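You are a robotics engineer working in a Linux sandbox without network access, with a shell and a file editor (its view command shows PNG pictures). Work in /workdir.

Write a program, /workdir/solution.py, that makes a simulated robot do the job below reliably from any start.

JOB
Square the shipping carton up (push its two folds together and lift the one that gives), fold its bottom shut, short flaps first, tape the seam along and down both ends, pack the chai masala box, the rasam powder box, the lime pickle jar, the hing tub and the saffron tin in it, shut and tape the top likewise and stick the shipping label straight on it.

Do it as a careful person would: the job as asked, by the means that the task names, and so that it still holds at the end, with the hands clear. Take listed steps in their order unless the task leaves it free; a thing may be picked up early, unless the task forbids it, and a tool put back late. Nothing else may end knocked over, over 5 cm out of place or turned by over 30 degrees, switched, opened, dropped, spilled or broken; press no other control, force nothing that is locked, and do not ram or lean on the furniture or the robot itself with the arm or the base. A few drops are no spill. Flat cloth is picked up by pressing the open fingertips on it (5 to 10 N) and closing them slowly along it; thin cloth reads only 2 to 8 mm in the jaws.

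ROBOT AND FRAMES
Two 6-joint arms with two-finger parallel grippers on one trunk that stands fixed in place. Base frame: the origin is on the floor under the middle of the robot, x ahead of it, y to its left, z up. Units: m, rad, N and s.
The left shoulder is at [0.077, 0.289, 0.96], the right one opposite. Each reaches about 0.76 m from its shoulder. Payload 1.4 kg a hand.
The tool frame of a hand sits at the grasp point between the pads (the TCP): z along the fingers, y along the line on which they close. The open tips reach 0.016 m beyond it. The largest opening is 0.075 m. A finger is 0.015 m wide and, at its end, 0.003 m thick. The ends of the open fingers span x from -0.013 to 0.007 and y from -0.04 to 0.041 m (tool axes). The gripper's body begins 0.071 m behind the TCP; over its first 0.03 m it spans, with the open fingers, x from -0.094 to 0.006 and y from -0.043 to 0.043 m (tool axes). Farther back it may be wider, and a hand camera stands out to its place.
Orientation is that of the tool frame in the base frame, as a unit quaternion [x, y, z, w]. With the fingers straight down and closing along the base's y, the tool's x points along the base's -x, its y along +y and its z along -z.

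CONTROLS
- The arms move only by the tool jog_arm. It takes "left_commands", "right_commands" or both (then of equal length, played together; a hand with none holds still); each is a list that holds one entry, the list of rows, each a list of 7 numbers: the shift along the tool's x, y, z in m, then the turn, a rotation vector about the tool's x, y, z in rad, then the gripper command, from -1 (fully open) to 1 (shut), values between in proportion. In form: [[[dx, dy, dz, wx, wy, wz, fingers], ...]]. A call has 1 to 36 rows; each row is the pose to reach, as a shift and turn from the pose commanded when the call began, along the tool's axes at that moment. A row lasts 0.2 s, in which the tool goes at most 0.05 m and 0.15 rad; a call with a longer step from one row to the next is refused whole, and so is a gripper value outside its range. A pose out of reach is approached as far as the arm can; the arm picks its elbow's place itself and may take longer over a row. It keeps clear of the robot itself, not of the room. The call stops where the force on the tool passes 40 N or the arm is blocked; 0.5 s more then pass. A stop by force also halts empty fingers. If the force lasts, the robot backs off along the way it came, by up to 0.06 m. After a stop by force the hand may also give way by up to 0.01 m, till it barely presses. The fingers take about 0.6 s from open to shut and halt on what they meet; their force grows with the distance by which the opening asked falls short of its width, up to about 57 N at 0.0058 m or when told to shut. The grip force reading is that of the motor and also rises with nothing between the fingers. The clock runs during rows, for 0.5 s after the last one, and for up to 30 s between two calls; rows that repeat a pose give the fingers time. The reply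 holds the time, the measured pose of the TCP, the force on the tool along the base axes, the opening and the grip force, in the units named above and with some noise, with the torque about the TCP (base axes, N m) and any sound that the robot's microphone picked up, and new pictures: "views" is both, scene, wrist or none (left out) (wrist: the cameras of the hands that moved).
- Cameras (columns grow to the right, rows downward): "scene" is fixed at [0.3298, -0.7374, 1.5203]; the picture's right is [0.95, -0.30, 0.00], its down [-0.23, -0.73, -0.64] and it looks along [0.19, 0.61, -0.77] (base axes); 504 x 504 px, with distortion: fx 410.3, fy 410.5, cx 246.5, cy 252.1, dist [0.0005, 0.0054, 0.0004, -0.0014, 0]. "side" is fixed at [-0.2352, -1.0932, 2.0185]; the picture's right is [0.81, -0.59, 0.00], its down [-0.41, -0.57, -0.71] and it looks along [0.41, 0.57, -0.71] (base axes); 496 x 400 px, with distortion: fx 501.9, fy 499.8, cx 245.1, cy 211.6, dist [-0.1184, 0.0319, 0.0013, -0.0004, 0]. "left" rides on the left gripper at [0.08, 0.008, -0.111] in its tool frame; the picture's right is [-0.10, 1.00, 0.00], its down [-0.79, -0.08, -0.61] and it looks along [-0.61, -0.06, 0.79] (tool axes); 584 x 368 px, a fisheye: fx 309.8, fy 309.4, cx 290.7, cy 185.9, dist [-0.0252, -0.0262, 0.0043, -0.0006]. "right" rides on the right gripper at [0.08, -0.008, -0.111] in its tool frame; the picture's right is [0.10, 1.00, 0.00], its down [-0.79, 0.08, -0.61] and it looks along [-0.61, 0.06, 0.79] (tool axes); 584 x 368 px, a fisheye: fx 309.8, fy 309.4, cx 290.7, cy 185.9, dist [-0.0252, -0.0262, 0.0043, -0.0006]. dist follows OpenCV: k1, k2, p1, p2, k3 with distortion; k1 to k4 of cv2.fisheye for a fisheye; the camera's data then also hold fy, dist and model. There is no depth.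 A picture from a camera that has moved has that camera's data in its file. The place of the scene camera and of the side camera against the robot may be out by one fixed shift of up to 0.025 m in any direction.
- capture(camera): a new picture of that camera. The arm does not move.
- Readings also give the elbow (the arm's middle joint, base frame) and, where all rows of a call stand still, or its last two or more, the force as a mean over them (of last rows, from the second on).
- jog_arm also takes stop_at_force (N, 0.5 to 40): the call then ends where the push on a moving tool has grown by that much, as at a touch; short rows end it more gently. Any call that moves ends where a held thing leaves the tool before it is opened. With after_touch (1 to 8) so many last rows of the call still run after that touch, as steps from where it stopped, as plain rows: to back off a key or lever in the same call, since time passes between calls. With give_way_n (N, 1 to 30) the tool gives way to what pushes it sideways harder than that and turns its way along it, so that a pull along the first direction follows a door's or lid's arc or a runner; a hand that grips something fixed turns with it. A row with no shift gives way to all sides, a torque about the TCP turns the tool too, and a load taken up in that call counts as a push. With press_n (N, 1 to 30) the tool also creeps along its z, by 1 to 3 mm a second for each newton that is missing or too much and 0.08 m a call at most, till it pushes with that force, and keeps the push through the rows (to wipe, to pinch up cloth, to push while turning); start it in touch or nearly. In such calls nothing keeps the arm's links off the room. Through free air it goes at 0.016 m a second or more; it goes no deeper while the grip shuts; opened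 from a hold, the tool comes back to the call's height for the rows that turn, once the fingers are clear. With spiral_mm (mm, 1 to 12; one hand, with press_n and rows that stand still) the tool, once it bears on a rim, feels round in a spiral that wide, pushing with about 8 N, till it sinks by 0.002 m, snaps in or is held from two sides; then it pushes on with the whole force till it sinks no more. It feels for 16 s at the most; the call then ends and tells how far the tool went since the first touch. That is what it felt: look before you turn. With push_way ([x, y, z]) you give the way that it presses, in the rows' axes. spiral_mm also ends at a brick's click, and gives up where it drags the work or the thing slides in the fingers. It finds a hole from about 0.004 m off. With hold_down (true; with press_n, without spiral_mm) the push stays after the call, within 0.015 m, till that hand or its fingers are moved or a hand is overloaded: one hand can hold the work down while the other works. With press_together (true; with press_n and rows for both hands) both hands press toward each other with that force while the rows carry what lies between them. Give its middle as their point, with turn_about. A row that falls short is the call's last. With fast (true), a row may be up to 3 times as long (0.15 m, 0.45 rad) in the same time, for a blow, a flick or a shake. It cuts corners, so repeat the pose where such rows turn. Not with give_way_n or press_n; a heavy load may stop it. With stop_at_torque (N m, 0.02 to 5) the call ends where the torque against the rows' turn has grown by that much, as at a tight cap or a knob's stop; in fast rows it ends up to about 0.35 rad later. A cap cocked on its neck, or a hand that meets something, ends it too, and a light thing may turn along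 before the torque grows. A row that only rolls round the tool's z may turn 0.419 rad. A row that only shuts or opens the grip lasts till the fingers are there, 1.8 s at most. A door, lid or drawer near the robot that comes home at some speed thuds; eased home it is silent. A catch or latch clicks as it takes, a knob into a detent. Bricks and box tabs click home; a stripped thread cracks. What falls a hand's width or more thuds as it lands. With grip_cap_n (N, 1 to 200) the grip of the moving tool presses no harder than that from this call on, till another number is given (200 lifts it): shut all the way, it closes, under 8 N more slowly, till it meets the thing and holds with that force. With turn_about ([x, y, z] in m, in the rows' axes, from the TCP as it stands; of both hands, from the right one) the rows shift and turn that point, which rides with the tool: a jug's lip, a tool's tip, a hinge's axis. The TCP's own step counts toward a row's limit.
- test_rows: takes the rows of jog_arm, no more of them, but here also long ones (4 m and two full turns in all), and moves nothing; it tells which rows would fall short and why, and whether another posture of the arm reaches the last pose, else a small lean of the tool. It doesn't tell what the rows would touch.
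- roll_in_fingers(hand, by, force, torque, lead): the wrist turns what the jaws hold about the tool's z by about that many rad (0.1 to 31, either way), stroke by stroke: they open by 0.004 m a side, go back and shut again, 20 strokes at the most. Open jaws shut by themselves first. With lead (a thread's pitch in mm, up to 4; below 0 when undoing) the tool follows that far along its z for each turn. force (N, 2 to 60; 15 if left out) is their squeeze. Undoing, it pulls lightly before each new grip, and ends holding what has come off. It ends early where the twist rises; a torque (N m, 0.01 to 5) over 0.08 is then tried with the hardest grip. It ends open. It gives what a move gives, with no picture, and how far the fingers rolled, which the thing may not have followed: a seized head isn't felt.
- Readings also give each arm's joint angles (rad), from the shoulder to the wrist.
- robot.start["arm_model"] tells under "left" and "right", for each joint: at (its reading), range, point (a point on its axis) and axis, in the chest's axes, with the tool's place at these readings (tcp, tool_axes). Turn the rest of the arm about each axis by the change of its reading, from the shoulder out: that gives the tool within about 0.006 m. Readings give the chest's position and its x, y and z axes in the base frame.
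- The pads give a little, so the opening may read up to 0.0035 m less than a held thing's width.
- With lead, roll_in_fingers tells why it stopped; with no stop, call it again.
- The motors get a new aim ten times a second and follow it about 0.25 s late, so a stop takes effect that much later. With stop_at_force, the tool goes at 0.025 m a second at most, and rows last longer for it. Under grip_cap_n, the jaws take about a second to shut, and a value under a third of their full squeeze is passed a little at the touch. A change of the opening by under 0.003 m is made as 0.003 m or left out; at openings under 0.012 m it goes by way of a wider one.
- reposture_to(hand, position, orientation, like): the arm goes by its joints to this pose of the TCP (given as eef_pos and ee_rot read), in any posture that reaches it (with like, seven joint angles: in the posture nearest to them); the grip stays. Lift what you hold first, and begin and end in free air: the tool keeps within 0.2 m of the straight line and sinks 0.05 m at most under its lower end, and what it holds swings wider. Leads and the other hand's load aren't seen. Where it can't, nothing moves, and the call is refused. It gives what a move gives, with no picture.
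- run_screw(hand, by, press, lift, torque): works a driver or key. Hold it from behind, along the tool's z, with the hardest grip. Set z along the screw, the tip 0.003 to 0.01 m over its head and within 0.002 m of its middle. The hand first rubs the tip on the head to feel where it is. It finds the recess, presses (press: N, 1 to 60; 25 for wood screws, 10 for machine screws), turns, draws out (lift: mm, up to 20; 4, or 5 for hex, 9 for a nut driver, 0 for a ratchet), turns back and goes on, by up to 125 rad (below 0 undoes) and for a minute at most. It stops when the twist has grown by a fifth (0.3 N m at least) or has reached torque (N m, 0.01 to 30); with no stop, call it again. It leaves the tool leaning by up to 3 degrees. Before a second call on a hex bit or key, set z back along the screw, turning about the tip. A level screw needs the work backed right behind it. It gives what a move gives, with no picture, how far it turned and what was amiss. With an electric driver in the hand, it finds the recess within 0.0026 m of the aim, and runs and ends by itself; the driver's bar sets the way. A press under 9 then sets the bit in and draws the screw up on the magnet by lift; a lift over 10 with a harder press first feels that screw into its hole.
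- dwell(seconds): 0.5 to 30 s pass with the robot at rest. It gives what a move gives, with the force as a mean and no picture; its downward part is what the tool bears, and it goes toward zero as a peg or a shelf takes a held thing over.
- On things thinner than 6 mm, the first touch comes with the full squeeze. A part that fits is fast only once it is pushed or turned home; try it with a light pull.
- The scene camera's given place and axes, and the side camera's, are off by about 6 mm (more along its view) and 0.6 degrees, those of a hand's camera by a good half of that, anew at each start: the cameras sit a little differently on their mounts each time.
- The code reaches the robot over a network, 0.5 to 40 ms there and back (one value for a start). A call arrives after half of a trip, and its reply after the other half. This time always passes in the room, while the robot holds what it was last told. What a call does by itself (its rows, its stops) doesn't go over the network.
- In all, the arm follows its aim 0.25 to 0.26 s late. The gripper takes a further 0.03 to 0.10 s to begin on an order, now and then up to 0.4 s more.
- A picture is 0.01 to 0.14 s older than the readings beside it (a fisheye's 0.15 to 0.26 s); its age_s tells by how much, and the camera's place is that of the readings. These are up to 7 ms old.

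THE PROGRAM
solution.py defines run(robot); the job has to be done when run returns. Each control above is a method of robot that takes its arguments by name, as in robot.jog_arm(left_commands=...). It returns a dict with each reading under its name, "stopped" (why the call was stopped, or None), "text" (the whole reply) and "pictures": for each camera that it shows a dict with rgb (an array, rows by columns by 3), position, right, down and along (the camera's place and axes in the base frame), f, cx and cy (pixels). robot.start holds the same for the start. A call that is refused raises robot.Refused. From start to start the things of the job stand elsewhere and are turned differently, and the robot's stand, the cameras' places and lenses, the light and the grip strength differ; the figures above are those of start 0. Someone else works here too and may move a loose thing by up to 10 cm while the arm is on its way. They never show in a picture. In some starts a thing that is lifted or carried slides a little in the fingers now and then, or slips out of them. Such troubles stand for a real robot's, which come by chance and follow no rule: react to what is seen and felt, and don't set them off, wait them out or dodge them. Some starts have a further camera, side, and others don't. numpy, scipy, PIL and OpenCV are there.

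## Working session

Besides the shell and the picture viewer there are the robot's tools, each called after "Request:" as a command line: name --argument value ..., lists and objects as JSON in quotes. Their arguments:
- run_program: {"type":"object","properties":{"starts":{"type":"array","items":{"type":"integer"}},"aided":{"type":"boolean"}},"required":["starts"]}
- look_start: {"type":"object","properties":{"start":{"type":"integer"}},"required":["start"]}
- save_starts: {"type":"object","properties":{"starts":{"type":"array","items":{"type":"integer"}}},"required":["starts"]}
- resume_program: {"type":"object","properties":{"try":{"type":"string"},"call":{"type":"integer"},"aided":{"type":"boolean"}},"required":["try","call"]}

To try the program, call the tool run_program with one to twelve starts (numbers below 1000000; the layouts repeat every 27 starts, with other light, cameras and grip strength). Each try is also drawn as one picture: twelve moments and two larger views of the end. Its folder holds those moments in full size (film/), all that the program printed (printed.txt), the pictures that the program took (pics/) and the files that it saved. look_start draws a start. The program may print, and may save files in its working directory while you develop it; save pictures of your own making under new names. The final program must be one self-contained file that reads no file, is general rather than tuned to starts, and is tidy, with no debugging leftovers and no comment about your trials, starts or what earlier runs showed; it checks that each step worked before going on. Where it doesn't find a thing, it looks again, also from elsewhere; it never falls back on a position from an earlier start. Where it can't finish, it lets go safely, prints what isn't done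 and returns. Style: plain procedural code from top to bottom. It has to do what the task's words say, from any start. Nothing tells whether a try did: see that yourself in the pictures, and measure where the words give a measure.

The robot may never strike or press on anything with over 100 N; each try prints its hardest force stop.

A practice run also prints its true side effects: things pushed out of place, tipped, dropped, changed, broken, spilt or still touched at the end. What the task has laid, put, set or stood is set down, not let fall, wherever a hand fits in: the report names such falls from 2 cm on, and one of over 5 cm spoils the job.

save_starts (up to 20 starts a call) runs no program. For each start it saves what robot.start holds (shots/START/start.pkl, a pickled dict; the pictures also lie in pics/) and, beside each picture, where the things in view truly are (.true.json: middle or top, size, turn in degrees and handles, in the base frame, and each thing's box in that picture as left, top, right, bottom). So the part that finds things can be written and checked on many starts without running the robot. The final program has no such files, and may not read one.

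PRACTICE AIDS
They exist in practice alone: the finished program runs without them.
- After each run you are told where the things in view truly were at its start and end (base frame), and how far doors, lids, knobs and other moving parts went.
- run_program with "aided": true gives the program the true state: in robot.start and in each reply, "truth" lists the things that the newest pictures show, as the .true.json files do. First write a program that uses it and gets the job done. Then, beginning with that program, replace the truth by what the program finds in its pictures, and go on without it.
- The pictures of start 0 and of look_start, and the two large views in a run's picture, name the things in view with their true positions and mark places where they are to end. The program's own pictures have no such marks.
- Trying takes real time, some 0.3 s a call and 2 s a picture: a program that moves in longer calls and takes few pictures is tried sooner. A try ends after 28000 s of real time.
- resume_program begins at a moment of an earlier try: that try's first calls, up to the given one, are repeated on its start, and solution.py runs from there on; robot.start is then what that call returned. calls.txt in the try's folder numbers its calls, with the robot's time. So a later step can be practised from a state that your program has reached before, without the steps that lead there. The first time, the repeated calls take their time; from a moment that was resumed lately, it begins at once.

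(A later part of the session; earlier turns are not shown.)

```bash
cd /workdir/src; cat scene.py handling.py job.py carton.py
```

```text
from carton import *

# Poses (place, heading, tilt, roll) from which the hands look over the table, and shifts of them for a second and third look.
OVERVIEW = {'left': [(0.43, 0.1, 0.97, -60, 10, -100), (0.27, 0.11, 0.97, -50, 20, -50), (0.48, 0.25, 0.95, -50, 10, 10)],
            'right': [(0.48, -0.53, 1.0, -50, 40, -100), (0.22, -0.64, 0.97, -20, 20, -10), (0.46, -0.27, 1.04, -40, 30, 10)]}
ELSEWHERE = (V(0, 0, 0), V(0.04, -0.03, 0.01), V(0.02, 0.04, -0.02))


def note(name, x):
    """Records where a thing stands on the table, also as an obstacle."""
    G.at[name] = x
    if name in GOODS:
        a, b, high, is_round, _ = GOODS[name]
        G.blocks[name] = block(placed(x, Z * high / 2), x[2], (a - 0.004 * is_round, b - 0.004 * is_round, high))
    elif name == 'gun':
        G.blocks['gun'] = block(placed(x, V(0.07, 0, 0.029)), x[2], (0.17, 0.125, 0.058))
        G.blocks['handle'] = block(placed(x, V(-0.085, -0.019, 0.023)), x[2], (0.14, 0.022, 0.046))
    elif name == 'label':
        G.blocks['feeder'] = block(placed(x, V(0.026, 0, 0.0375)), x[2], (0.12, 0.118, 0.075))
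        G.blocks['label'] = block(placed(x, Z * 0.073), x[2], (0.114, 0.076, 0.004))
    elif name == 'leaflet':
        A = rot(Z, x[2]) @ rot(Y, -math.atan2(0.265, 0.193))
        G.blocks['leaflet'] = (placed(x, V(0, 0, 0)) + A @ V(0.164, 0, -0.03), A, V(0.164, 0.22, 0.035))


def overview(hands, attempt):
    cams = []
    for i in range(3):
        travel({h: (V(*OVERVIEW[h][i][:3]) + ELSEWHERE[attempt], lean(*OVERVIEW[h][i][3:])) for h in hands}, grip=-1.0, hold=2)
        cams += [snap(h) for h in hands]
    return cams + [snap(name) for name in G.watchers]


def spot_thing(cams, name):
    return find_gun(cams) if name == 'gun' else find_label(cams) if name == 'label' else find_good(cams, name)


def find(name, first=0):
    """Looks the table over for a thing, and again from elsewhere."""
    for attempt in range(first, len(ELSEWHERE)):
        x = spot_thing(overview(['right' if name == 'gun' else 'left'], attempt), name)
        if x is not None:
            note(name, x)
            return x
    raise Trouble(f'the {name} is not to be seen')


def furnish(front, left, right):
    G.table = (front, left, right)
    G.blocks['wall'] = block((0.5, left + 0.11, 1), 0, (2, 0.1, 2))
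    G.blocks['table'] = block(((front + 1) / 2, (left + right) / 2, TABLE - 0.04), 0, (1 - front, left - right, 0.08))


def survey():
    """Finds the table's edges and everything on it."""
    G.blocks.update(wall=block((0.5, 0.46, 1), 0, (2, 0.1, 2)), stand=block((0, 0, 0.68), 0, (0.32, 0.9, 0.41)), mast=block((-0.02, 0, 1.2), 0, (0.1, 0.1, 0.7)))
    cams = overview(HANDS, 0)
    furnish(find_edge(cams, 0, 0.22, 0.40, (-0.72, 0.32)), find_edge(cams, 1, 0.52, 0.3, (0.36, 0.8)), find_edge(cams, 1, -0.95, -0.65, (0.36, 0.8)))
    note('leaflet', find_leaflet(cams))
    for name in ('gun', *GOODS, 'label'):
        x = spot_thing(cams, name)
        note(name, find(name, 1) if x is None else x)
        G.spy.thing(name)  # dev
from scene import *

# The tape gun's frame: x to its nose, y to the top of its roll, z up as it lies.
ROLLER = V(0.1415, -0.0505, 0)
GUN_BALLS = np.array([(x, -0.019, 0, 0.017) for x in (-0.14, -0.11, -0.08, -0.05, -0.02)] +
                     [(0.039 + 0.028 * math.cos(a), 0.008 + 0.028 * math.sin(a), z, 0.026) for a in np.arange(6) * math.pi / 3 for z in (-0.006, 0.006)] +
                     [(0.1415, -0.0505, z, 0.012) for z in (-0.018, 0, 0.018)] + [(0.105, -0.03, z, 0.018) for z in (-0.012, 0.012)])


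def grip_for(width):
    return max(-1.0, 1 - width / 0.0375)


def good_pose(name, x, turn, tilt, back=0.0):
    """The left hand's pose for holding one of the goods near its top, or backed off from there."""
    R = lean(turn, tilt)
    return placed(x, Z * (GOODS[name][2] - 0.012)) + unit(Z - R[:, 2] / 2) * back, R


def grasps(name, x, tilts, narrow=False):
    """Ways to take one of the goods at x, the easiest first: (merit, heading, tilt, width)."""
    a, b, _, is_round, _ = GOODS[name]
    ways = [(t, a) for t in range(-150, 91, 15)] if is_round else [(math.degrees(x[2]) + 90 * k, (b, a)[k % 2]) for k in range(0, 4, 2 if narrow else 1)]
    rated = [(merit('left', [good_pose(name, x, turn, tilt, back) for back in (0, 0.055)], ('table',), (name,), min(0.075, width + 0.022))
              - 1e-4 * i - 2e-5 * abs((turn - heading('left', x) + 180) % 360 - 180), turn, tilt, width) for turn, width in ways for i, tilt in enumerate(tilts)]
    return sorted((e for e in rated if e[0] > 0), reverse=True)


def good_balls(name, R, turn):
    a, b, high, _, _ = GOODS[name]
    r = min(b, high) / 2
    return np.array([(*(V(x * math.cos(turn), x * math.sin(turn), z - high + 0.012) @ R), b / 2) for x in ((b - a) / 2, (a - b) / 2) for z in (r, high - r)])


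def pick(name, choose):
    """Takes one of the goods by the grasp that choose(place) gives; returns that grasp, or None where it gives none."""
    for _ in range(6):
        x = G.at[name]
        grasp = choose(x)
        if grasp is None:
            return None
        _, turn, tilt, width = grasp
        travel({'left': good_pose(name, x, turn, tilt, 0.055)}, grip=grip_for(width + 0.024))
        settle('left')
        seen = find_good([snap(n) for n in ('left', *G.watchers)], name, (x[0] - 0.02, x[0] + 0.02, x[1] - 0.02, x[1] + 0.02))
        if seen is None or np.linalg.norm((seen - x)[:2]) > 0.02:
            find(name)
            continue
        twist = 0.0 if GOODS[name][3] else (seen[2] - x[2] + math.pi / 2) % math.pi - math.pi / 2
        note(name, V(*seen[:2], x[2] + twist))
        G.spy.thing(name)  # dev
        if abs(twist) > deg(20):
            continue
        x, turn = G.at[name], turn + math.degrees(twist)
        go({'left': [good_pose(name, x, turn, tilt, back) for back in (0.045, 0)]}, step=0.012)
        settle('left')
        if lag('left')[2] < 0.008:
            fingers('left', 1.0, grip_cap_n=25)
            go({'left': [(aim('left')[0] + Z * 0.02, aim('left')[1])]}, step=0.012)
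            log('   gripped', name, G.r['left_width'], width)  # dev
            if abs(G.r['left_width'] - width + 0.001) < 0.005:
                del G.blocks[name]
                G.held['left'], G.load['left'] = good_balls(name, lean(turn, tilt), x[2]), (0.1, np.zeros(3))
                G.carried = (name, x[2] - deg(turn), tilt, width)
                return G.carried
            go({'left': [good_pose(name, x, turn, tilt)]}, step=0.012)
        fingers('left', grip_for(width + 0.024), grip_cap_n=200)
        go({'left': [good_pose(name, x, turn, tilt, 0.06)]}, step=0.02)
        find(name)
    raise Trouble(f'the {name} could not be picked up')


def put(way, out):
    """Carries what the left hand holds along a way that ends where it is to stand, lets go and leaves by another."""
    name, twist, _, width = G.carried
    travel({'left': way[0]})
    settle('left')
    go({'left': way[1:-1] + [(way[-1][0] + Z * 0.012, way[-1][1])]}, step=0.015)
    settle('left')
    go({'left': [(way[-1][0] - Z * 0.003, way[-1][1])] * 2}, step=0.006)
    kept = G.r['left_width'] > width - 0.008
    log('   put', name, G.r['left_width'], (lag('left') * 1000).round())  # dev
    unload('left')
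    G.carried = None
    fingers('left', grip_for(width + 0.012), grip_cap_n=200)
    go({'left': [(way[-1][0] + Z * 0.025, way[-1][1])] + out}, step=0.02)
    y = way[-1][1][:, 1]
    note(name, V(*way[-1][0][:2], math.atan2(-y[0], y[1]) + twist))
    return kept


def bring(name, choose, ways):
    """Takes one of the goods and puts it down by ways(), anew if it slips; returns whether there was a grasp for that."""
    for _ in range(4):
        if not pick(name, choose):
            return False
        try:
            if put(*ways()):
                return True
        except Slipped:
            G.carried = None
            p, R = aim('left')
            go({'left': [(p + Z * 0.03, R, 0.0)]}, grip_cap_n=200)
        find(name)
    raise Trouble(f'the {name} keeps slipping')


def in_the_way(place, high, margin):
    """Whether a thing at some place would be near the room that the work on the carton needs."""
    return gaps(G.needed[:, :3], G.needed[:, 3], [block((*place[:2], TABLE + high / 2), 0, (0.05, 0.05, high))]).min(initial=1) < margin


def free_places(name):
    """Places on the left of the table, clear of the work, where one of the goods could stand; the roomiest first."""
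    P = ground(G.table[0] + 0.045, 0.64, 0.1, min(G.table[1] - 0.045, 0.36), TABLE + 0.03, 0.02).reshape(-1, 3)
    gap = gaps(P, 0.03, [b for n, b in G.blocks.items() if n not in ('table', name)])
    order = np.argsort(0.05 * np.linalg.norm(P[:, :2] - (0.45, 0.26), axis=1) - np.minimum(gap, 0.06))
    return [P[i, :2] for i in order if gap[i] > 0.015 and not in_the_way(P[i], GOODS[name][2], 0.016)]


def park(name, tilts=()):
    """Sets one of the goods aside, where it can later be taken with one of some tilts. Returns whether there was a way."""
    def choose(x):
        for grasp in grasps(name, x, (20, 10, 30, 0, 40, 50, 56, 61, 66))[:6]:
            for place in free_places(name)[:25]:
                for turn in heading('left', place) + V(0, -30, 30, -60, 60, -90, 90):
                    G.aside = (V(*place, x[2] + deg(turn - grasp[1])), turn)
                    poses = [good_pose(name, G.aside[0], turn, grasp[2], back) for back in (0, 0.055)]
                    if merit('left', poses, ('table',), (name,), grasp[3] + 0.02) > 0.01 and (not tilts or grasps(name, G.aside[0], tilts, True)):
                        return grasp
        return None
    return bring(name, choose, lambda: way_down(*G.aside))


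def way_down(x, turn):
    """The left hand's ways for standing what it holds on the table, and for leaving it."""
    name, _, tilt, _ = G.carried
    p, R = good_pose(name, x, turn, tilt)
    return [(p + Z * 0.04, R), (p, R)], [good_pose(name, x, turn, tilt, 0.06)]


def set_aside():
    if G.carried:
        place = free_places(G.carried[0])[0]
        put(*way_down(V(*place, 0), heading('left', place)))


def gun_grasp(tilt, flipped):
    """The right hand's pose on the handle in the gun's frame; flipped, its camera is toward the nose."""
    return V(-0.052, -0.019, -0.003), rot(Y, -deg(tilt)) @ DOWN @ rot(Z, math.pi * flipped)


WORK_GRASP = gun_grasp(30, True)


def on_gun(x, grasp, up=0.0):
    return placed(x, grasp[0] + Z * (0.029 + up)), rot(Z, x[2]) @ grasp[1]


def gun_ease(x, grasp):
    return merit('right', [on_gun(x, grasp, up) for up in (0, 0.07)], ('table',), ('gun', 'handle', 'carton'), 0.05)


def carry_gun(grasp):
    p, R = G.grasp = grasp
    G.load['right'], G.point['right'] = (0.36, R.T @ (V(0.02, -0.005, 0) - p)), R.T @ (ROLLER - p)
    G.held['right'] = np.column_stack([(GUN_BALLS[:, :3] - p) @ R, GUN_BALLS[:, 3]])


def take_gun(choose):
    """Takes the gun by the grasp that choose(place) gives; returns whether it gave one."""
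    for _ in range(6):
        x = G.at['gun']
        grasp = choose(x)
        if grasp is None:
            return False
        travel({'right': on_gun(x, grasp, 0.07)}, grip=-0.4)
        settle('right')
        seen, pure, full = match([snap(n) for n in ('right', *G.watchers)], gun_shape, x, (0.006, 0.006, 0.06), 0.03)
        log('   gun at hover', (seen - x).round(3), pure, full)  # dev
        if pure < 0.8 or full < 0.4 or np.linalg.norm((seen - x) * (1, 1, 0.1)) > 0.025:
            find('gun')
            continue
        note('gun', seen)
        G.spy.thing('gun')  # dev
        go({'right': [on_gun(seen, grasp, up) for up in (0.05, 0)]}, step=0.015)
        settle('right')
        if lag('right')[2] < 0.008:
            fingers('right', 1.0)
            log('   gripped gun', G.r['right_width'], G.r['right_grasp_force'])  # dev
            if abs(G.r['right_width'] - 0.0215) < 0.004:
                del G.blocks['gun'], G.blocks['handle']
                carry_gun(grasp)
                go({'right': [on_gun(seen, grasp, 0.03)] * 2}, step=0.01)
                return True
            fingers('right', -0.4)
        go({'right': [on_gun(seen, grasp, 0.07)]})
        find('gun')
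    raise Trouble('the tape gun could not be picked up')


def lay_gun(x):
    travel({'right': on_gun(x, G.grasp, 0.03)}, pace=0.08)
    settle('right')
    go({'right': [on_gun(x, G.grasp, 0.004)]}, step=0.01)
    unload('right')
    go({'right': [on_gun(x, G.grasp)] * 2})
    fingers('right', -0.4)
    go({'right': [on_gun(x, G.grasp, 0.07)]})
    note('gun', x)
    G.spy.thing('gun')  # dev


def with_gun(work):
    """Does some work with the gun, and anew when the gun slips out of the hand."""
    for _ in range(4):
        try:
            return work()
        except Slipped:
            p, R = aim('right')
            go({'right': [(p, R, -0.4, 0 * Z), (p + Z * 0.05, R)]})
            find('gun')
    raise Trouble('the tape gun keeps slipping')


def move_gun(goal):
    """Lays the gun elsewhere; returns where it was."""
    def choose(x):
        places.append(x)
        ways = [gun_grasp(tilt, flipped) for flipped in (False, True) for tilt in (15, 25, 5, 35, 45)]
        return max(ways, key=lambda g: min(gun_ease(x, g), gun_ease(goal, g)))
    places = []
    with_gun(lambda: take_gun(choose) and lay_gun(goal))
    return places[0]


def fetch_gun():
    """Takes the gun as it is held for taping."""
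    for _ in range(3):
        if take_gun(lambda x: WORK_GRASP if gun_ease(x, WORK_GRASP) > 0 else None):
            return
        move_gun(G.rack)
    raise Trouble('the tape gun lies out of reach')
from pack import *


def work_zone(work):
    """The room that the standing carton and the left hand need round a place."""
    c = V(*work, TABLE + 2 * RIM)
    poses = [clamp_pose('left', V(work[0] + dx, work[1], TABLE + z), 0.0, turn, 0.03) for dx, z, turn in ((-0.012, 0.1, 0), (0.02, 0.085, 85))]
    poses += [end_pose((c, deg(turn)), 0, 0.03) for turn in (0, 25, 48)]
    return room_for(poses, np.array([spot((c, deg(turn)), v, u, -0.07) for turn in (-5, 10, 25, 40, 52) for v in np.linspace(-0.085, 0.085, 5) for u in np.linspace(-0.12, 0.12, 7)]))


def choose_places():
    """Where the carton is opened and where it is worked on, clear of the label feeder, and where the gun waits."""
    def clear(zone, enough):
        return min(enough, gaps(zone[:, :3], zone[:, 3], [G.blocks['feeder'], G.blocks['label']]).min())

    def rack_ease(x):
        return min(gun_ease(x, WORK_GRASP), gun_ease(x, gun_grasp(15, False)), x[1] - G.table[2] - 0.08, G.bench[1] - 0.335 - x[1])
    benches = [V(max(x, G.table[0] + 0.115), y) for y in np.arange(-0.22, -0.321, -0.02) for x in (0.47, 0.445, 0.42)]
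    G.bench = max(benches, key=lambda place: clear(opening(V(*place, 0))[1], 0.018))
    works = [V(max(x, G.table[0] + 0.105), y) for y in np.arange(-0.14, -0.181, -0.01) for x in (0.44, 0.425, 0.41)]
    G.work = max(works, key=lambda place: clear(work_zone(place), 0.005))
    log('   clear', clear(opening(V(*G.bench, 0))[1], 1), clear(work_zone(G.work), 1))  # dev
    G.rack = max((V(x, y, deg(turn)) for y in (-0.61, -0.63, -0.59, -0.65, -0.67) for x in (0.46, 0.43) for turn in (30, 25)), key=rack_ease)
    log('   places', G.bench, G.work, G.rack, np.round(G.table, 3))  # dev


def prepare():
    """Calibrates, looks round, and clears the gun and the goods out of the way."""
    G.flat = calibrate()
    G.blocks['carton'] = block((*G.flat[:2], TABLE + 0.007), G.flat[2], (0.272, 0.41, 0.014))
    survey()
    choose_places()
    G.home = move_gun(G.rack)
    clear_away(work_zone(G.work))


def shut_bottom():
    crease_short()
    fold_short()
    fold_far()
    fold_near()


def shut_top():
    see_box(*HANDS)
    fold_short()
    fold_far()
    fold_near()


def tidy():
    if G.home is not None:
        move_gun(G.home)
    travel(LOOKOUT, grip=-1.0)


STEPS = [('clearing the table', prepare), ('squaring the carton up', square_up), ('standing it up', stand_up), ('folding its bottom shut', shut_bottom),
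         ('taping the bottom', seal), ('turning it over', flip), ('packing', pack), ('folding its top shut', shut_top),
         ('taping the top', seal), ('sticking the label on', stick_label), ('putting the tape gun back', tidy)]


def let_go():
    """Ends all pushing, sets down what the hands carry, puts the gun back and draws the hands clear."""
    def leave(h):
        p, R = aim(h)
        grip = G.grip[h] if G.load[h] else min(G.grip[h], 0.0)
        go({h: [(p, R, grip, 0 * Z), (p, R), (p + Z * 0.04 - R[:, 2] * 0.02, R)]}, step=0.012)
    for step in (lambda: leave('right'), lambda: leave('left'), lambda: G.load['right'] and lay_gun(G.rack), set_aside, tidy):
        try:
            step()
        except Exception as trouble:
            print(f'While letting go: {trouble}.')


def run(robot):
    begin(robot)
    for i, (name, step) in enumerate(STEPS):
        try:
            step()
        except Exception as trouble:
            print(f'Stopped while {name}: {trouble}. Not done: {", ".join(name for name, _ in STEPS[i:])}.')
            let_go()
            return
    print('The carton is packed, taped and labelled.')
from things import *

RIM = 0.051
SIDES = ('left', 'right', 'far', 'near')
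CARDBOARD = 'card tape / table paper'
LOOKOUT = {'left': (V(0.28, 0.13, 1.04), lean(-72, 38, -70)), 'right': (V(0.22, -0.34, 1.02), lean(0, 45, -35))}


def sides(c, psi, skew=0.0):
    """For each side of a carton whose rim has its middle at c: the middle of its hinge, its outward direction and its length."""
    square, leaning = rot(Z, psi), rot(Z, psi + skew)
    return {'left': (c + square @ Y * LONG / 2 - Z * CARD, leaning @ Y, WIDE), 'right': (c - square @ Y * LONG / 2 - Z * CARD, -leaning @ Y, WIDE),
            'far': (c + leaning @ X * WIDE / 2, square @ X, LONG), 'near': (c - leaning @ X * WIDE / 2, -square @ X, LONG)}


def panels(c, psi, skew, flaps, legs):
    """Walls and upper flaps as (middle of one edge, its direction, way to the opposite edge, length); legs: the lower flaps are straight."""
    out = {}
    for name, (hinge, n, length) in sides(c, psi, skew).items():
        a, along = deg(flaps[name]), np.cross(Z, n)
        out['wall ' + name] = (hinge, along, -Z * (2 * (hinge[2] - c[2] + RIM) + (FLAP if legs else 0.002)), length)
        out['flap ' + name] = (hinge, along, (Z * math.cos(a) - n * math.sin(a)) * FLAP, length - 0.006)
    return out


def sheets(parts):
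    """The panels, with their thickness, cut into lumps that are small enough to stay convex in a fisheye's picture."""
    out = []
    for mid, along, way, length in parts.values():
        A = np.array([along * length, way, unit(np.cross(along, way)) * CARD])
        out += [mid + cuboid(a, a + 0.5, 0, 1, -0.5, 0.5) @ A for a in (-0.5, 0)]
    return out


def set_box(**news):
    """Notes what is known of the standing carton (c, psi, skew, legs, angles of the upper flaps), also as obstacles."""
    box = G.box
    for key, value in news.items():
        (box.flaps if key in SIDES else vars(box))[key] = value
    box.c = V(*box.c[:2], TABLE + (2 * RIM + FLAP if box.legs else 2 * RIM + 0.002))
    G.blocks.pop('carton', None)
    for name, (mid, along, way, length) in panels(box.c, box.psi, box.skew, box.flaps, box.legs).items():
        G.blocks[name] = (mid + way / 2, frame(way, x=along), V(length, CARD, np.linalg.norm(way)) / 2)
    return box.c, box.psi


def look(*hands):
    """New pictures from the fixed cameras, and from these hands once they are at their lookouts."""
    away = {h: LOOKOUT[h] for h in hands if np.abs(reach(h, *LOOKOUT[h]) - G.q[h]).max() > 0.02 or G.grip[h] > -1}
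    if away:
        travel(away, grip=-1.0, hold=2)
    return [snap(name) for name in (*hands, *G.watchers)]


def fit_box(cams, legs, free, guess=None, loose=1.0):
    """Fits the standing carton's place, and its skew and flaps if named in free. Returns the news, the fit's purity and its score."""
    box = G.box
    rim = TABLE + (2 * RIM + FLAP if legs else 2 * RIM + 0.002)

    def news(x):
        return {'skew': box.skew, **box.flaps, 'c': V(x[0], x[1], rim), 'psi': x[2], 'legs': legs, **dict(zip(free, x[3:]))}

    def shape(x):
        n = news(x)
        return {CARDBOARD: sheets(panels(n['c'], n['psi'], n['skew'], n, legs))}
    x = [*(guess or (*box.c[:2], box.psi)), *(box.skew if k == 'skew' else box.flaps[k] for k in free)]
    x, pure, _ = match(cams, shape, x, [0.012 * loose, 0.012 * loose, 0.08 * loose, *(0.08 if k == 'skew' else 12 for k in free)], 0.04 * loose)
    return news(x), pure, covered(cams, shape(x))


def covered(cams, parts):
    """The share of the cardboard in and just round an outline that lies inside it."""
    inside = near = 0.0
    for w in windows(cams, parts, 0.03):
        for crop, mask in outlines(w, parts):
            reach = int(0.025 * w[2] * w[0]['f'][0] / np.linalg.norm(parts[CARDBOARD][0][0] - w[0]['p'])) | 1
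            card = np.maximum(crop, 0) / w[2] ** 2
            inside, near = inside + card[mask > 0].sum(), near + card[cv2.dilate(mask, np.ones((2 * reach + 1,) * 2)) > 0].sum()
    return inside / (near + 1)


def see_box(*hands, free=(), close=()):
    """Measures the standing carton, also with hands that stay close to it; returns the middle of its rim and its turn."""
    cams = look(*hands) + [snap(h) for h in close]
    best = fit_box(cams, G.box.legs, free)
    if min(best[1:]) < 0.94:
        tries = [fit_box(cams, G.box.legs, free, (*(G.box.c[:2] + d), G.box.psi), 3.0) for d in ((0, 0), (0.06, 0), (-0.06, 0), (0, 0.06), (0, -0.06))]
        best = max([best] + tries, key=lambda e: e[1] + e[2])
    G.box.sure = min(best[1:])
    set_box(**best[0])
    G.spy.box(cams, best, free)  # dev
    return G.box.c, G.box.psi


def lying_frame(x):
    """Middle and axes of the opened carton as it lies on a long wall, bottom flaps toward the robot; x = (x, y, turn, skew)."""
    return V(x[0], x[1], TABLE + WIDE / 2 * math.cos(x[3]) + CARD / 2), rot(Z, x[2]) @ rot(Y, -math.pi / 2)


def lying_shape(x):
    mid, A = lying_frame(x)
    return {CARDBOARD: [mid + lump @ A.T for lump in sheets(panels(Z * RIM, 0, x[3], dict.fromkeys(SIDES, 0), True))]}


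def see_lying(guess):
    """Place (x, y, turn, skew) of the lying carton and how well that fits."""
    cams = look(*HANDS)
    fits = [match(cams, lying_shape, (*guess[:3], deg(skew)), (0.015, 0.015, 0.08, 0.15), 0.07) for skew in (-18, -45, -75)]
    x, pure, cover = max(((x, pure, covered(cams, lying_shape(x))) for x, pure, _ in fits), key=lambda e: e[1] + e[2])
    G.spy.lying(cams, x, pure, cover)  # dev
    return x, min(pure, cover)


def see_flat(guess):
    """Place (x, y, turn) of the flat carton, looked for near a guess and then everywhere."""
    cams = look(*HANDS)

    def shape(x):
        return {CARDBOARD: [placed(x, cuboid(a * 0.135, (a + 1) * 0.135, b * 0.1025, (b + 1) * 0.1025, 0.002, 0.012)) for a in (-1, 0) for b in (-2, -1, 0, 1)]}
    x, pure, _ = match(cams, shape, guess, (0.015, 0.015, 0.08), 0.07)
    if min(pure, covered(cams, shape(x))) < 0.94:
        anew = find_flat(cams)
        if anew is None:
            raise Trouble('the flat carton is not to be seen')
        anew[2] += math.pi * round((guess[2] - anew[2]) / math.pi)
        x, pure, _ = match(cams, shape, anew, (0.01, 0.01, 0.05), 0.05)
    G.spy.flat(cams, x, pure, covered(cams, shape(x)))  # dev
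    G.blocks['carton'] = block((*x[:2], TABLE + 0.007), x[2], (0.272, 0.41, 0.014))
    return x
```

```bash
cd /workdir/src; cat erect.py fold.py
```

```text
from handling import *

# How far the fingertips reach past an edge on which the hand's body rests.
REST = 0.084


def edge_pose(h, x, half, off, inward, along, gap=0.0, up=0.0, squeeze=0.0):
    """Shut fingertips on the table with their flat side against the left or right edge of the flat carton at x."""
    A, s = rot(Z, x[2]), SIDE[h]
    up += math.sin(deg(along)) * (0.005 if along > 0 else -0.011)
    R = A @ rot(Y, -deg(along)) @ lean(-90 * s, inward, -90 * s)
    return (*tip(placed(x, V(off, s * (half + 0.003 + gap), up)), R), 1.0, -s * squeeze * A @ Y)


def drag_plan(x, goal):
    """A way to slide the flat carton toward a goal between two fingertips: by its folds, or by its ends while it lies crosswise.

    Returns the poses as a function of the share of the way, and where the carton then lies."""
    quarter = math.copysign(math.pi / 2, x[2]) if abs(x[2]) > deg(55) else 0.0
    half, start, end = 0.134 if quarter else 0.205, V(x[0], x[1], x[2] - quarter), V(*goal, -quarter / 2)
    leans = [V(inward, along) for inward in (12, 2, 22, -10) for along in (10, 20, 0, 30, -10, 40, -20, -30)]

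    def ease(h, k, off, angles):
        return merit(h, [edge_pose(h, start + (end - start) * k, half, off, *angles, gap) for gap in (0, 0.02)], ('table', 'carton'), GOODS, 0.0)
    best = (-1, None, None)
    for off in (0, -0.05, 0.05, -0.1, 0.1):
        ends = {h: [max(leans, key=lambda a: ease(h, k, off, a)) for k in (0, 1)] for h in HANDS}
        worst = min(ease(h, k, off, a + (b - a) * k) for h, (a, b) in ends.items() for k in (0, 0.25, 0.5, 0.75, 1))
        if worst > best[0] + 0.003:
            best = (worst, off, ends)
    worst, off, ends = best
    log('   drag', x.round(3), round(worst, 3), off, ends)  # dev

    def poses(k, **kw):
        return {h: edge_pose(h, start + (end - start) * k, half, off, *(a + (b - a) * k), **kw) for h, (a, b) in ends.items()}
    return poses, end + V(0, 0, quarter)


def flat_outline(x):
    return placed(x, [(a, b, 0.02) for a in np.linspace(-0.136, 0.136, 9) for b in np.linspace(-0.205, 0.205, 13)])


def room_for(poses, points):
    """Balls that cover the left arm in some poses, and some points."""
    return np.vstack([np.column_stack([points, np.full(len(points), 0.015)])] + [np.column_stack(balls('left', reach('left', *e[:2]), 0.0)) for e in poses])


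def clear_away(zone):
    """Sets aside the goods that are in or near some balls, or in those that were cleared before."""
    G.needed = np.vstack([G.needed, zone])
    for _ in range(8):
        near = [name for name in GOODS if in_the_way(G.at[name], GOODS[name][2], 0.008)]
        if not near:
            return
        log('   in the way', near)  # dev
        if not any(park(name) for name in near + sorted(GOODS.keys() - near, key=lambda name: G.at[name][1])):
            break
    raise Trouble('the goods could not be cleared away')


def make_good(poses):
    """Two hands that slide a thing between them fall short of their poses; aims farther till they are there."""
    more = dict.fromkeys(HANDS, 0.0)
    across = unit(poses['left'][0] - poses['right'][0])
    for _ in range(3):
        short = {h: (poses[h][0] + poses[h][1] @ G.point[h] - fingertip(h)) * (1, 1, 0) for h in HANDS}
        apart = across * (across @ (short['left'] - short['right'])) / 2
        short = {h: short[h] - SIDE[h] * apart for h in HANDS}
        log('   short of', *((short[h] * 1000).round() for h in HANDS))  # dev
        if max(map(np.linalg.norm, short.values())) < 0.006:
            return
        more = {h: np.clip(more[h] + short[h], -0.03, 0.03) for h in HANDS}
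        together([{h: (poses[h][0] + more[h], *poses[h][1:]) for h in HANDS}] * 2, step=0.008)


def align(x):
    """Slides the flat carton to where it is opened; returns its place."""
    for attempt in range(6):
        x[2] = (x[2] + math.pi) % (2 * math.pi) - math.pi
        if np.abs(x[:2] - G.bench).max() < 0.015 + 0.003 * attempt and abs(x[2]) < deg(4 + attempt):
            return x
        poses, end = drag_plan(x, G.bench)
        clear_away(room_for([poses(k, gap=gap)['left'] for k, gap in ((0, 0.02), (0, 0), (0.5, 0), (1, 0))], np.vstack([flat_outline(x + (end - x) * k) for k in (0.25, 0.5, 1)])))
        travel(poses(0, gap=0.02, up=0.03), grip=1.0)
        up = 0.003 - 0.001 * attempt
        together([poses(0, gap=0.014, up=0.012)], step=0.012)
        together([poses(0, gap=0.012, up=up)], step=0.003)
        settle(*HANDS)
        together([poses(0, up=up, squeeze=squeeze) for squeeze in (0, 2, 4)], step=0.006)
        together([poses(k, up=up, squeeze=4) for k in (0.5, 1, 1)], step=0.012, turn=0.06)
        make_good(poses(1, up=up, squeeze=4))
        together([poses(1, up=up), poses(1, gap=0.012, up=0.005), poses(1, gap=0.015, up=0.04)], step=0.012)
        G.blocks['carton'] = block((*end[:2], TABLE + 0.007), end[2], (0.272, 0.41, 0.014))
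        x = see_flat(end)
    raise Trouble('the flat carton could not be slid into place')


def fold_poses(x, along):
    """Poses of both hands on the folds of the carton at x as a function of the walls' angle.

    The right fingertips reach past their fold; at REST the hand's body bears on the top."""
    A = rot(Z, x[2])

    def poses(angle, squeeze=0.0, down=0.0, press=0.0, past=0.003, gap=0.0, up=0.0):
        left, right = V(0, 0.205, 0.004), V(0, 0.205 - LONG - WIDE * math.cos(deg(angle)), 0.004 + WIDE * math.sin(deg(angle)))
        push, share = A @ unit(right - left) * squeeze, np.interp(angle, (55, 90), (0, 1))
        tilt = max(8, angle - 100)
        L, R = A @ rot(Y, -deg(along + (30 - along) * share)) @ lean(-90, 15 + 18 * share, -90), A @ rot(Y, -deg(5)) @ lean(90, -tilt, 90)
        past = min(past, REST - 0.021 * math.tan(deg(tilt)))
        return {'left': (*tip(placed(x, left + V(0, 0.003 + gap, up - 0.004)), L), 1.0, push - Z * down),
                'right': (placed(x, right + V(0, -gap, up)) - R @ V(0, 0.002 + min(past / 4, 0.02), 0.016 - past), R, 1.0, -push - Z * press)}
    return poses


def opening(x):
    """The left hand's lean along the fold that suits it best for opening the carton at x, and the room that the opening needs."""
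    def some(along):
        return [fold_poses(x, along)(angle, gap=0.015)['left'] for angle in (0, 70, 90)]
    along = max((12, 18, 24, 30, 36), key=lambda along: merit('left', some(along)[:1], ('table', 'carton'), GOODS, 0.0))
    leaning = placed(x, [(a, 0.2 + up, up) for a in np.linspace(-0.136, 0.136, 9) for up in (0.03, 0.06, 0.09)])
    return along, room_for(some(along), np.vstack([flat_outline(x), leaning]))


def crack(poses, force):
    """Pushes the two folds together and lifts the right one; returns whether it gave."""
    travel(poses(0, gap=0.015, up=0.04), grip=1.0)
    together([poses(0, gap=0.012, up=0.008)], step=0.012)
    settle(*HANDS)
    together([poses(0, gap=0.01)], step=0.002)
    together([poses(0, 0, 3, gap=0.008)] + [poses(0, squeeze, 5) for squeeze in (0, 3, 5, 8, 8)], step=0.005)
    steps = [poses(0, squeeze, 6) for squeeze in (8, *np.linspace(10, force, 8), *np.linspace(force, 14, 4))]
    for s in steps:
        s['right'] = (s['right'][0] + Z * 0.034, *s['right'][1:3], s['right'][3] - Z)
    together(steps, step=0.006)
    apart = np.linalg.norm(fingertip('left') - fingertip('right'))
    log('   crack', force, round(apart, 3), *((fingertip(h)[2] - TABLE).round(3) for h in HANDS))  # dev
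    return apart > 0.37 and fingertip('right')[2] > TABLE + 0.02


def bend_open(x, along):
    """Raises the walls; then the right hand alone bends them well past square, since they spring back."""
    poses = fold_poses(x, along)
    together([poses(*e) for e in ((20, 12, 5), (30, 11, 5), (45, 9, 4, 0, 0.006), (60, 6, 4, 0, 0.01))], step=0.012)
    x = x + np.clip(lag('left')[1], -0.02, 0.02) * Y
    poses = fold_poses(x, along)
    together([poses(*e) for e in ((75, 4, 4, 0, 0.014), (90, 3, 3, 0, 0.018), (94, 3, 3, 0, 0.02))], step=0.012)
    log('   94', *((lag(h) * 1000).round() for h in HANDS))  # dev
    together([poses(97, 2, 2, 2, REST)] + [poses(99, 2, 2, 7, REST)] * 3, step=0.012)
    log('   99', *((lag(h) * 1000).round() for h in HANDS))  # dev
    go({'left': [poses(99)['left'], poses(99, gap=0.008, up=0.04)['left']]}, step=0.015)
    note_lying(V(*placed(x, V(0, 0.095, 0))[:2], x[2], 0))
    travel({'left': LOOKOUT['left']}, grip=-1.0)
    go({'right': [poses(angle, 1, 0, press, REST)['right'] for angle, press in ((110, 6), (120, 5), (130, 5), (137, 6), (137, 8), (137, 8))]}, step=0.012)
    log('   138', (lag('right') * 1000).round())  # dev
    go({'right': [poses(angle, 0, 0, press, REST)['right'] for angle, press in ((130, 3), (115, 2), (100, 1), (85, 0))]}, step=0.015)
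    go({'right': [poses(85, past=REST, gap=0.03, up=0.02)['right'], poses(85, gap=0.06, up=0.02)['right']]}, step=0.02)


def note_lying(x):
    G.lying = x
    G.blocks['carton'] = block((*x[:2], TABLE + WIDE / 2 * math.cos(x[3])), x[2], (0.272, LONG - WIDE * math.sin(x[3]), WIDE * math.cos(x[3]) + 0.004))


def square_up():
    """Opens the flat carton to a tube that lies on a long wall."""
    x = see_flat(G.flat)
    for attempt in range(4):
        x = align(x)
        along, zone = opening(x)
        clear_away(zone)
        poses = fold_poses(x, along)
        if crack(poses, 29 + 2 * attempt):
            bend_open(x, along)
        else:
            together([poses(0, gap=0.01, up=0.03), poses(0, gap=0.015, up=0.06)])
        guess = V(*placed(x, V(0, 0.075, 0))[:2], x[2], deg(-12))
        note_lying(guess)
        seen, sure = see_lying(guess)
        note_lying(seen)
        if sure > 0.9 and seen[3] > deg(-35):
            return
        x = see_flat(x)
    raise Trouble('the carton would not open')


def pinched(h):
    """Whether a hand's shut fingers hold card or paper."""
    return G.r[h + '_width'] > 0.0012 or G.r[h + '_grasp_force'] > 1.12 * G.empty[h]


def raise_poses(x, goal):
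    """The right hand's poses for standing the lying carton on its top flaps: it takes the upper bottom flap and draws the far edge toward a goal."""
    pivot, high = placed(x, V(0.133, WIDE / 2 * math.sin(x[3]), 0.005)), WIDE * math.cos(x[3]) - 0.002

    def at(k, tilt, wrist, bend=None, lower=0.0, off=0.0, grip=1.0):
        A = rot(Z, x[2] * (1 - k))
        hinge = pivot + (goal - pivot) * k + A @ rot(Y, deg(tilt)) @ V(-0.183, 0, high) - Z * lower
        B, F = A @ rot(Y, deg(90 - wrist)), A @ rot(Y, deg(90 - wrist if bend is None else bend))
        return tip(hinge - F @ X * FLAP + (B @ V(0.028, 0, off) if grip > 0.65 else (B + F) @ X * 0.014), B @ rot(Z, deg(-10)) @ lean(0, 90, -90), grip)
    p, R, _ = at(0, 0, 55, 0, 0, 0.012)
    reach = [(p - rot(Z, x[2]) @ X * 0.06, R, -1.0), (p, R, -1.0)]
    pinch = [(*at(0, 0, 55, 21, 0, 0.01)[:2], 0.2), at(0, 0, 55, grip=0.7)] + [at(0, 0, 55)] * 3
    drag = [at(k, tilt, 55 - 10 * k, None, 0.004 * k) for k, tilt in ((0.1, 4), (0.3, 12), (0.5, 21), (0.75, 32), (1, 42))]
    over = [at(1, tilt, 45 - 17 * (tilt - 42) / 48, tilt + 2, 0.008, 0, grip) for tilt, grip in ((48, 0.6), (55, 0.4), (62, 0.2), (70, 0), (80, -0.2), (88, -0.4))]
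    p, R, _ = over[-1]
    return reach, pinch, drag, over + [(p + V(-0.01, 0, 0.025), R, -0.8), (p + V(-0.03, 0, 0.05), R, -0.8)]


def stand_up():
    """Stands the lying carton up, bottom flaps on top."""
    for _ in range(3):
        goal = V(max(0.335, G.table[0] + 0.012), G.work[1] - 0.055, TABLE)
        reach, pinch, drag, over = raise_poses(G.lying, goal)
        travel({'right': reach[0]}, grip=-1.0)
        go({'right': reach[1:]}, step=0.02)
        go({'right': pinch}, step=0.008)
        log('   pinch', G.r['right_width'], G.r['right_grasp_force'])  # dev
        if pinched('right'):
            go({'right': drag}, step=0.015)
            go({'right': over}, step=0.012)
            set_box(c=V(goal[0] + 0.135, goal[1] + 0.03), psi=0.0, skew=deg(-20), legs=True, left=0, right=0, far=-5, near=0)
            see_box(*HANDS, free=('skew',))
            if G.box.sure > 0.9:
                return
            for name in panels(G.box.c, 0, 0, G.box.flaps, True):
                del G.blocks[name]
        else:
            go({'right': reach[::-1]}, step=0.02)
        x, sure = see_lying(G.lying)
        note_lying(x)
        if sure < 0.85:
            break
    raise Trouble('the carton could not be stood up')
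from erect import *

# The edge of the hand's body that is farthest from the fingers' axis, in the tool's frame.
BAR = V(-0.104, 0, -0.063)


def spot(box, v, u, z):
    """A point by the middle of a carton's rim: v across, u along it to the left, z up."""
    return box[0] + rot(Z, box[1]) @ V(v, u, z)


def flap_pose(box, name, tilt, off, bend, ahead=0.0, grip=1.0, down=0.0, skew=0.0, deep=0.055):
    """Fingers astride an upper flap, off from its middle toward the hand; the flap is bent inward, and the hand by some degrees more."""
    hinge, n, _ = sides(*box, skew)[name]
    axis = np.cross(n, Z)
    way = axis * np.sign(axis @ rot(Z, box[1]) @ (X if name in HANDS else -Y))
    R = rot(axis, deg(bend + ahead)) @ lean(math.degrees(math.atan2(way[1], way[0])), tilt)
    return (*tip(hinge - way * off + rot(axis, deg(bend)) @ Z * deep, R), grip, -Z * down)


def pinch_flap(h, name, tilt, off, ahead=0.0, wide=-0.6, free=()):
    """Takes an upper flap between the fingers; returns the carton's place."""
    for _ in range(3):
        box, bend = (G.box.c, G.box.psi), G.box.flaps[name]

        def at(share, grip, **kw):
            return flap_pose(box, name, tilt, off, bend, ahead * share, grip, skew=G.box.skew, **kw)
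        travel({h: at(1, wide, deep=0.115)}, grip=wide)
        go({h: [at(1, wide), at(0.7, 0.2), at(0.3, 0.7), at(0, 1.0), at(0, 1.0)]}, step=0.012, turn=0.08)
        if G.r[h + '_grasp_force'] < 30:
            fingers(h, 0.7)
            fingers(h, 1.0)
        log('   pinch', name, G.r[h + '_width'], G.r[h + '_grasp_force'], (lag(h) * 1000).round())  # dev
        if pinched(h) and G.r[h + '_width'] < 0.006:
            return box
        go({h: [at(0, wide), at(1, wide, deep=0.115)]}, step=0.015)
        see_box(h, free=(*free, name))
    raise Trouble(f'the {name} flap could not be taken')


def crease_short():
    """Bends the short flaps of the loose tube one by one; held down by them, it is pulled square and to its place."""
    for name, ahead, tilt in (('right', 0, 28), ('left', 15, 30)):
        c, _ = pinch_flap('right', name, tilt, 0.0, ahead, -1.0, ('skew',))
        box, skew = (V(*G.work, c[2]), 0.0), G.box.skew

        def at(bend, ahead, share, **kw):
            return flap_pose(box, name, tilt, 0.0, bend, ahead, skew=skew * share, **kw)
        go({'right': [at(0, 0, 1, down=-1), at(0, 0, 1, down=3), at(5, 10, 0.8, down=5), at(20, 14, 0.4, down=6), at(35, 14, 0, down=6), at(45, 14, 0, down=6),
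                      at(25, 0, 0, down=1), at(22, 0, 0, grip=0.0), at(22, 0, 0, grip=0.0, deep=0.125)]}, step=0.01, turn=0.08)
        set_box(c=box[0], psi=0.0, skew=0.0, **{name: 25})
        see_box(*HANDS, free=('skew', name))


def short_pose(h, box, bend, torque=0.0, gap=0.0):
    """Shut fingertips that push a short flap inward."""
    A, s, a = rot(Z, box[1]), SIDE[h], deg(bend)
    n, up = V(0, s * math.cos(a), math.sin(a)), V(0, -s * math.sin(a), math.cos(a))
    R = A @ (lean(-90, 52) @ rot(X, deg(-8)) if h == 'left' else rot(Y, deg(-4)) @ lean(90, 42, 180))
    return (*tip(spot(box, *(V(0.007, s * LONG / 2, -CARD) + up * 0.057 + n * (0.006 + gap))), R), 1.0, -A @ n * torque / 0.057)


def bar_pose(box, up, u, v, tilt, down=0.0, back=2):
    """The right hand upside down, so that the edge of its body bears on flaps like a bar; at a tilt of 41 the fingertips are as low."""
    R = rot(Z, box[1]) @ rot(Y, deg(-back)) @ lean(90, tilt, 180)
    return spot(box, v, u, up) - R @ BAR, R, 1.0, -Z * down


def fold_short():
    """Folds both short flaps at once; in the end the right hand lies across them."""
    box, first = (G.box.c, G.box.psi), min(G.box.flaps[h] for h in HANDS)

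    def at(*a, **kw):
        return {h: short_pose(h, box, *a, **kw) for h in HANDS}

    def bar(up, u, down=0.0):
        return bar_pose(box, up, u, -0.022, 42, down, 5)
    torque = 0.25 if first < 15 else 0.15
    travel(at(first, gap=0.04), grip=1.0)
    together([at(first), at(first + 7, torque * 0.6), at(first + 17, torque), at(first + 30, torque), *(at(bend, 0.16) for bend in (60, 75, 90, 100) if bend > first + 30)], step=0.012)
    log('   short', *((lag(h) * 1000).round() for h in HANDS))  # dev
    go({'right': [at(80, 0.05)['right'], at(60)['right'], at(45, gap=0.02)['right'], bar(0.085, -0.19), bar(0.072, -0.08)]}, step=0.02)
    G.point['right'] = BAR
    settle('right')
    go({'right': [bar(0.047, -0.077), bar(0.025, -0.069, 1.5), bar(0.005, -0.064, 2.5), bar(-0.007, -0.063, 3)]}, step=0.008)
    log('   bar', (lag('right') * 1000).round())  # dev
    G.point['right'] = (BAR + Z * 0.016) / 2
    together([{'left': e['left'], 'right': bar(-0.007, -0.063, down)} for e, down in ((at(92, 0.1), 3.5), (at(80), 4.5), (at(60, gap=0.02), 4.5))], step=0.012)
    log('   bridge', (lag('right') * 1000).round())  # dev
    set_box(left=90, right=90)
    see_box('left')


def hold_pose(box, up, down=0.0, v=0.0):
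    """The left hand's open fingertips, one on each long flap."""
    return (*tip(spot(box, v, 0.085, up), rot(Z, box[1]) @ lean(-90, 54)), -1.0, -Z * down)


def leave_flap():
    p, R = aim('left')
    go({'left': [(p, R, 0.65, 0 * Z), (p, R), (p, R), (p + rot(Z, G.box.psi) @ V(0, 0.06, 0.012), R)]}, step=0.012)


def fold_far():
    """Bends the far flap over the short ones, which it then keeps down, and lets the right hand press it flat."""
    held = box = pinch_flap('left', 'far', 70, 0.09)

    def far(bend, ahead, down):
        return flap_pose(held, 'far', 70, 0.09, bend, ahead, down=down)

    def bar(up, v, down=0.0):
        return bar_pose(box, up, -0.085, v, 54, down)
    go({'left': [far(0, 0, 4), far(5, 6, 6), far(20, 8, 6), far(40, 5, 5)]}, step=0.01, turn=0.08)
    log('   far 40', (lag('left') * 1000).round())  # dev
    go({'right': [bar_pose(box, 0.03, -0.063, -0.022, 42, 0, 5), bar_pose(box, 0.085, -0.075, -0.022, 46, 0, 5)]}, step=0.012)
    G.point['right'] = BAR
    go({'left': [far(55, 2, 4), far(64, 0, 4)], 'right': [bar(0.085, 0), bar(0.07, 0.05)]}, step=0.01, turn=0.08)
    set_box(far=64)
    box = see_box(close=('right',))
    go({'right': [bar(0.055, 0.061)]}, step=0.012)
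    settle('right')
    go({'right': [bar(0.035, 0.061, 1), bar(0.028, 0.06, 3)]}, step=0.012)
    leave_flap()
    go({'right': [bar(0.012, 0.057, 5), bar(0.002, 0.056, 7), bar(0.002, 0.056, 10), bar(0.002, 0.056, 13)]}, step=0.008)
    log('   far shut', (lag('right') * 1000).round())  # dev
    set_box(far=90)
    see_box('left', close=('right',))


def fold_near():
    """Creases the near flap and sweeps it flat; in the end the left hand holds both long flaps down."""
    box = pinch_flap('left', 'near', 78, 0.09)

    def near(bend, ahead, down):
        return flap_pose(box, 'near', 78, 0.09, bend, ahead, down=down)

    def sweeping(bend, down):
        return hold_pose(box, 0.003 + 0.055 * math.cos(deg(bend)), down, 0.055 * math.sin(deg(bend)) - 0.05)
    go({'left': [near(5, 6, 3), near(20, 8, 4), near(50, 5, 4), near(64, 0, 4), near(40, 0, 0)]}, step=0.01, turn=0.08)
    leave_flap()
    set_box(near=35)
    travel({'left': hold_pose(box, 0.11, 0, -0.042)}, grip=-1.0)
    go({'left': [sweeping(*e) for e in ((10, 0), (30, 0), (45, 1), (60, 2), (75, 3), (90, 4), (90, 8), (90, 12))]}, step=0.01)
    log('   held', (lag('left') * 1000).round())  # dev
    p, R = aim('right')
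    go({'right': [(p, R, 1.0, -Z * 5), (p + Z * 0.01, R, 1.0, 0 * Z), (p + Z * 0.08, R)]}, step=0.012)
    unload('right')
    set_box(near=90)
    see_box('right')
    if lag('left')[2] > 0.008:
        raise Trouble('the long flaps are not down')
```

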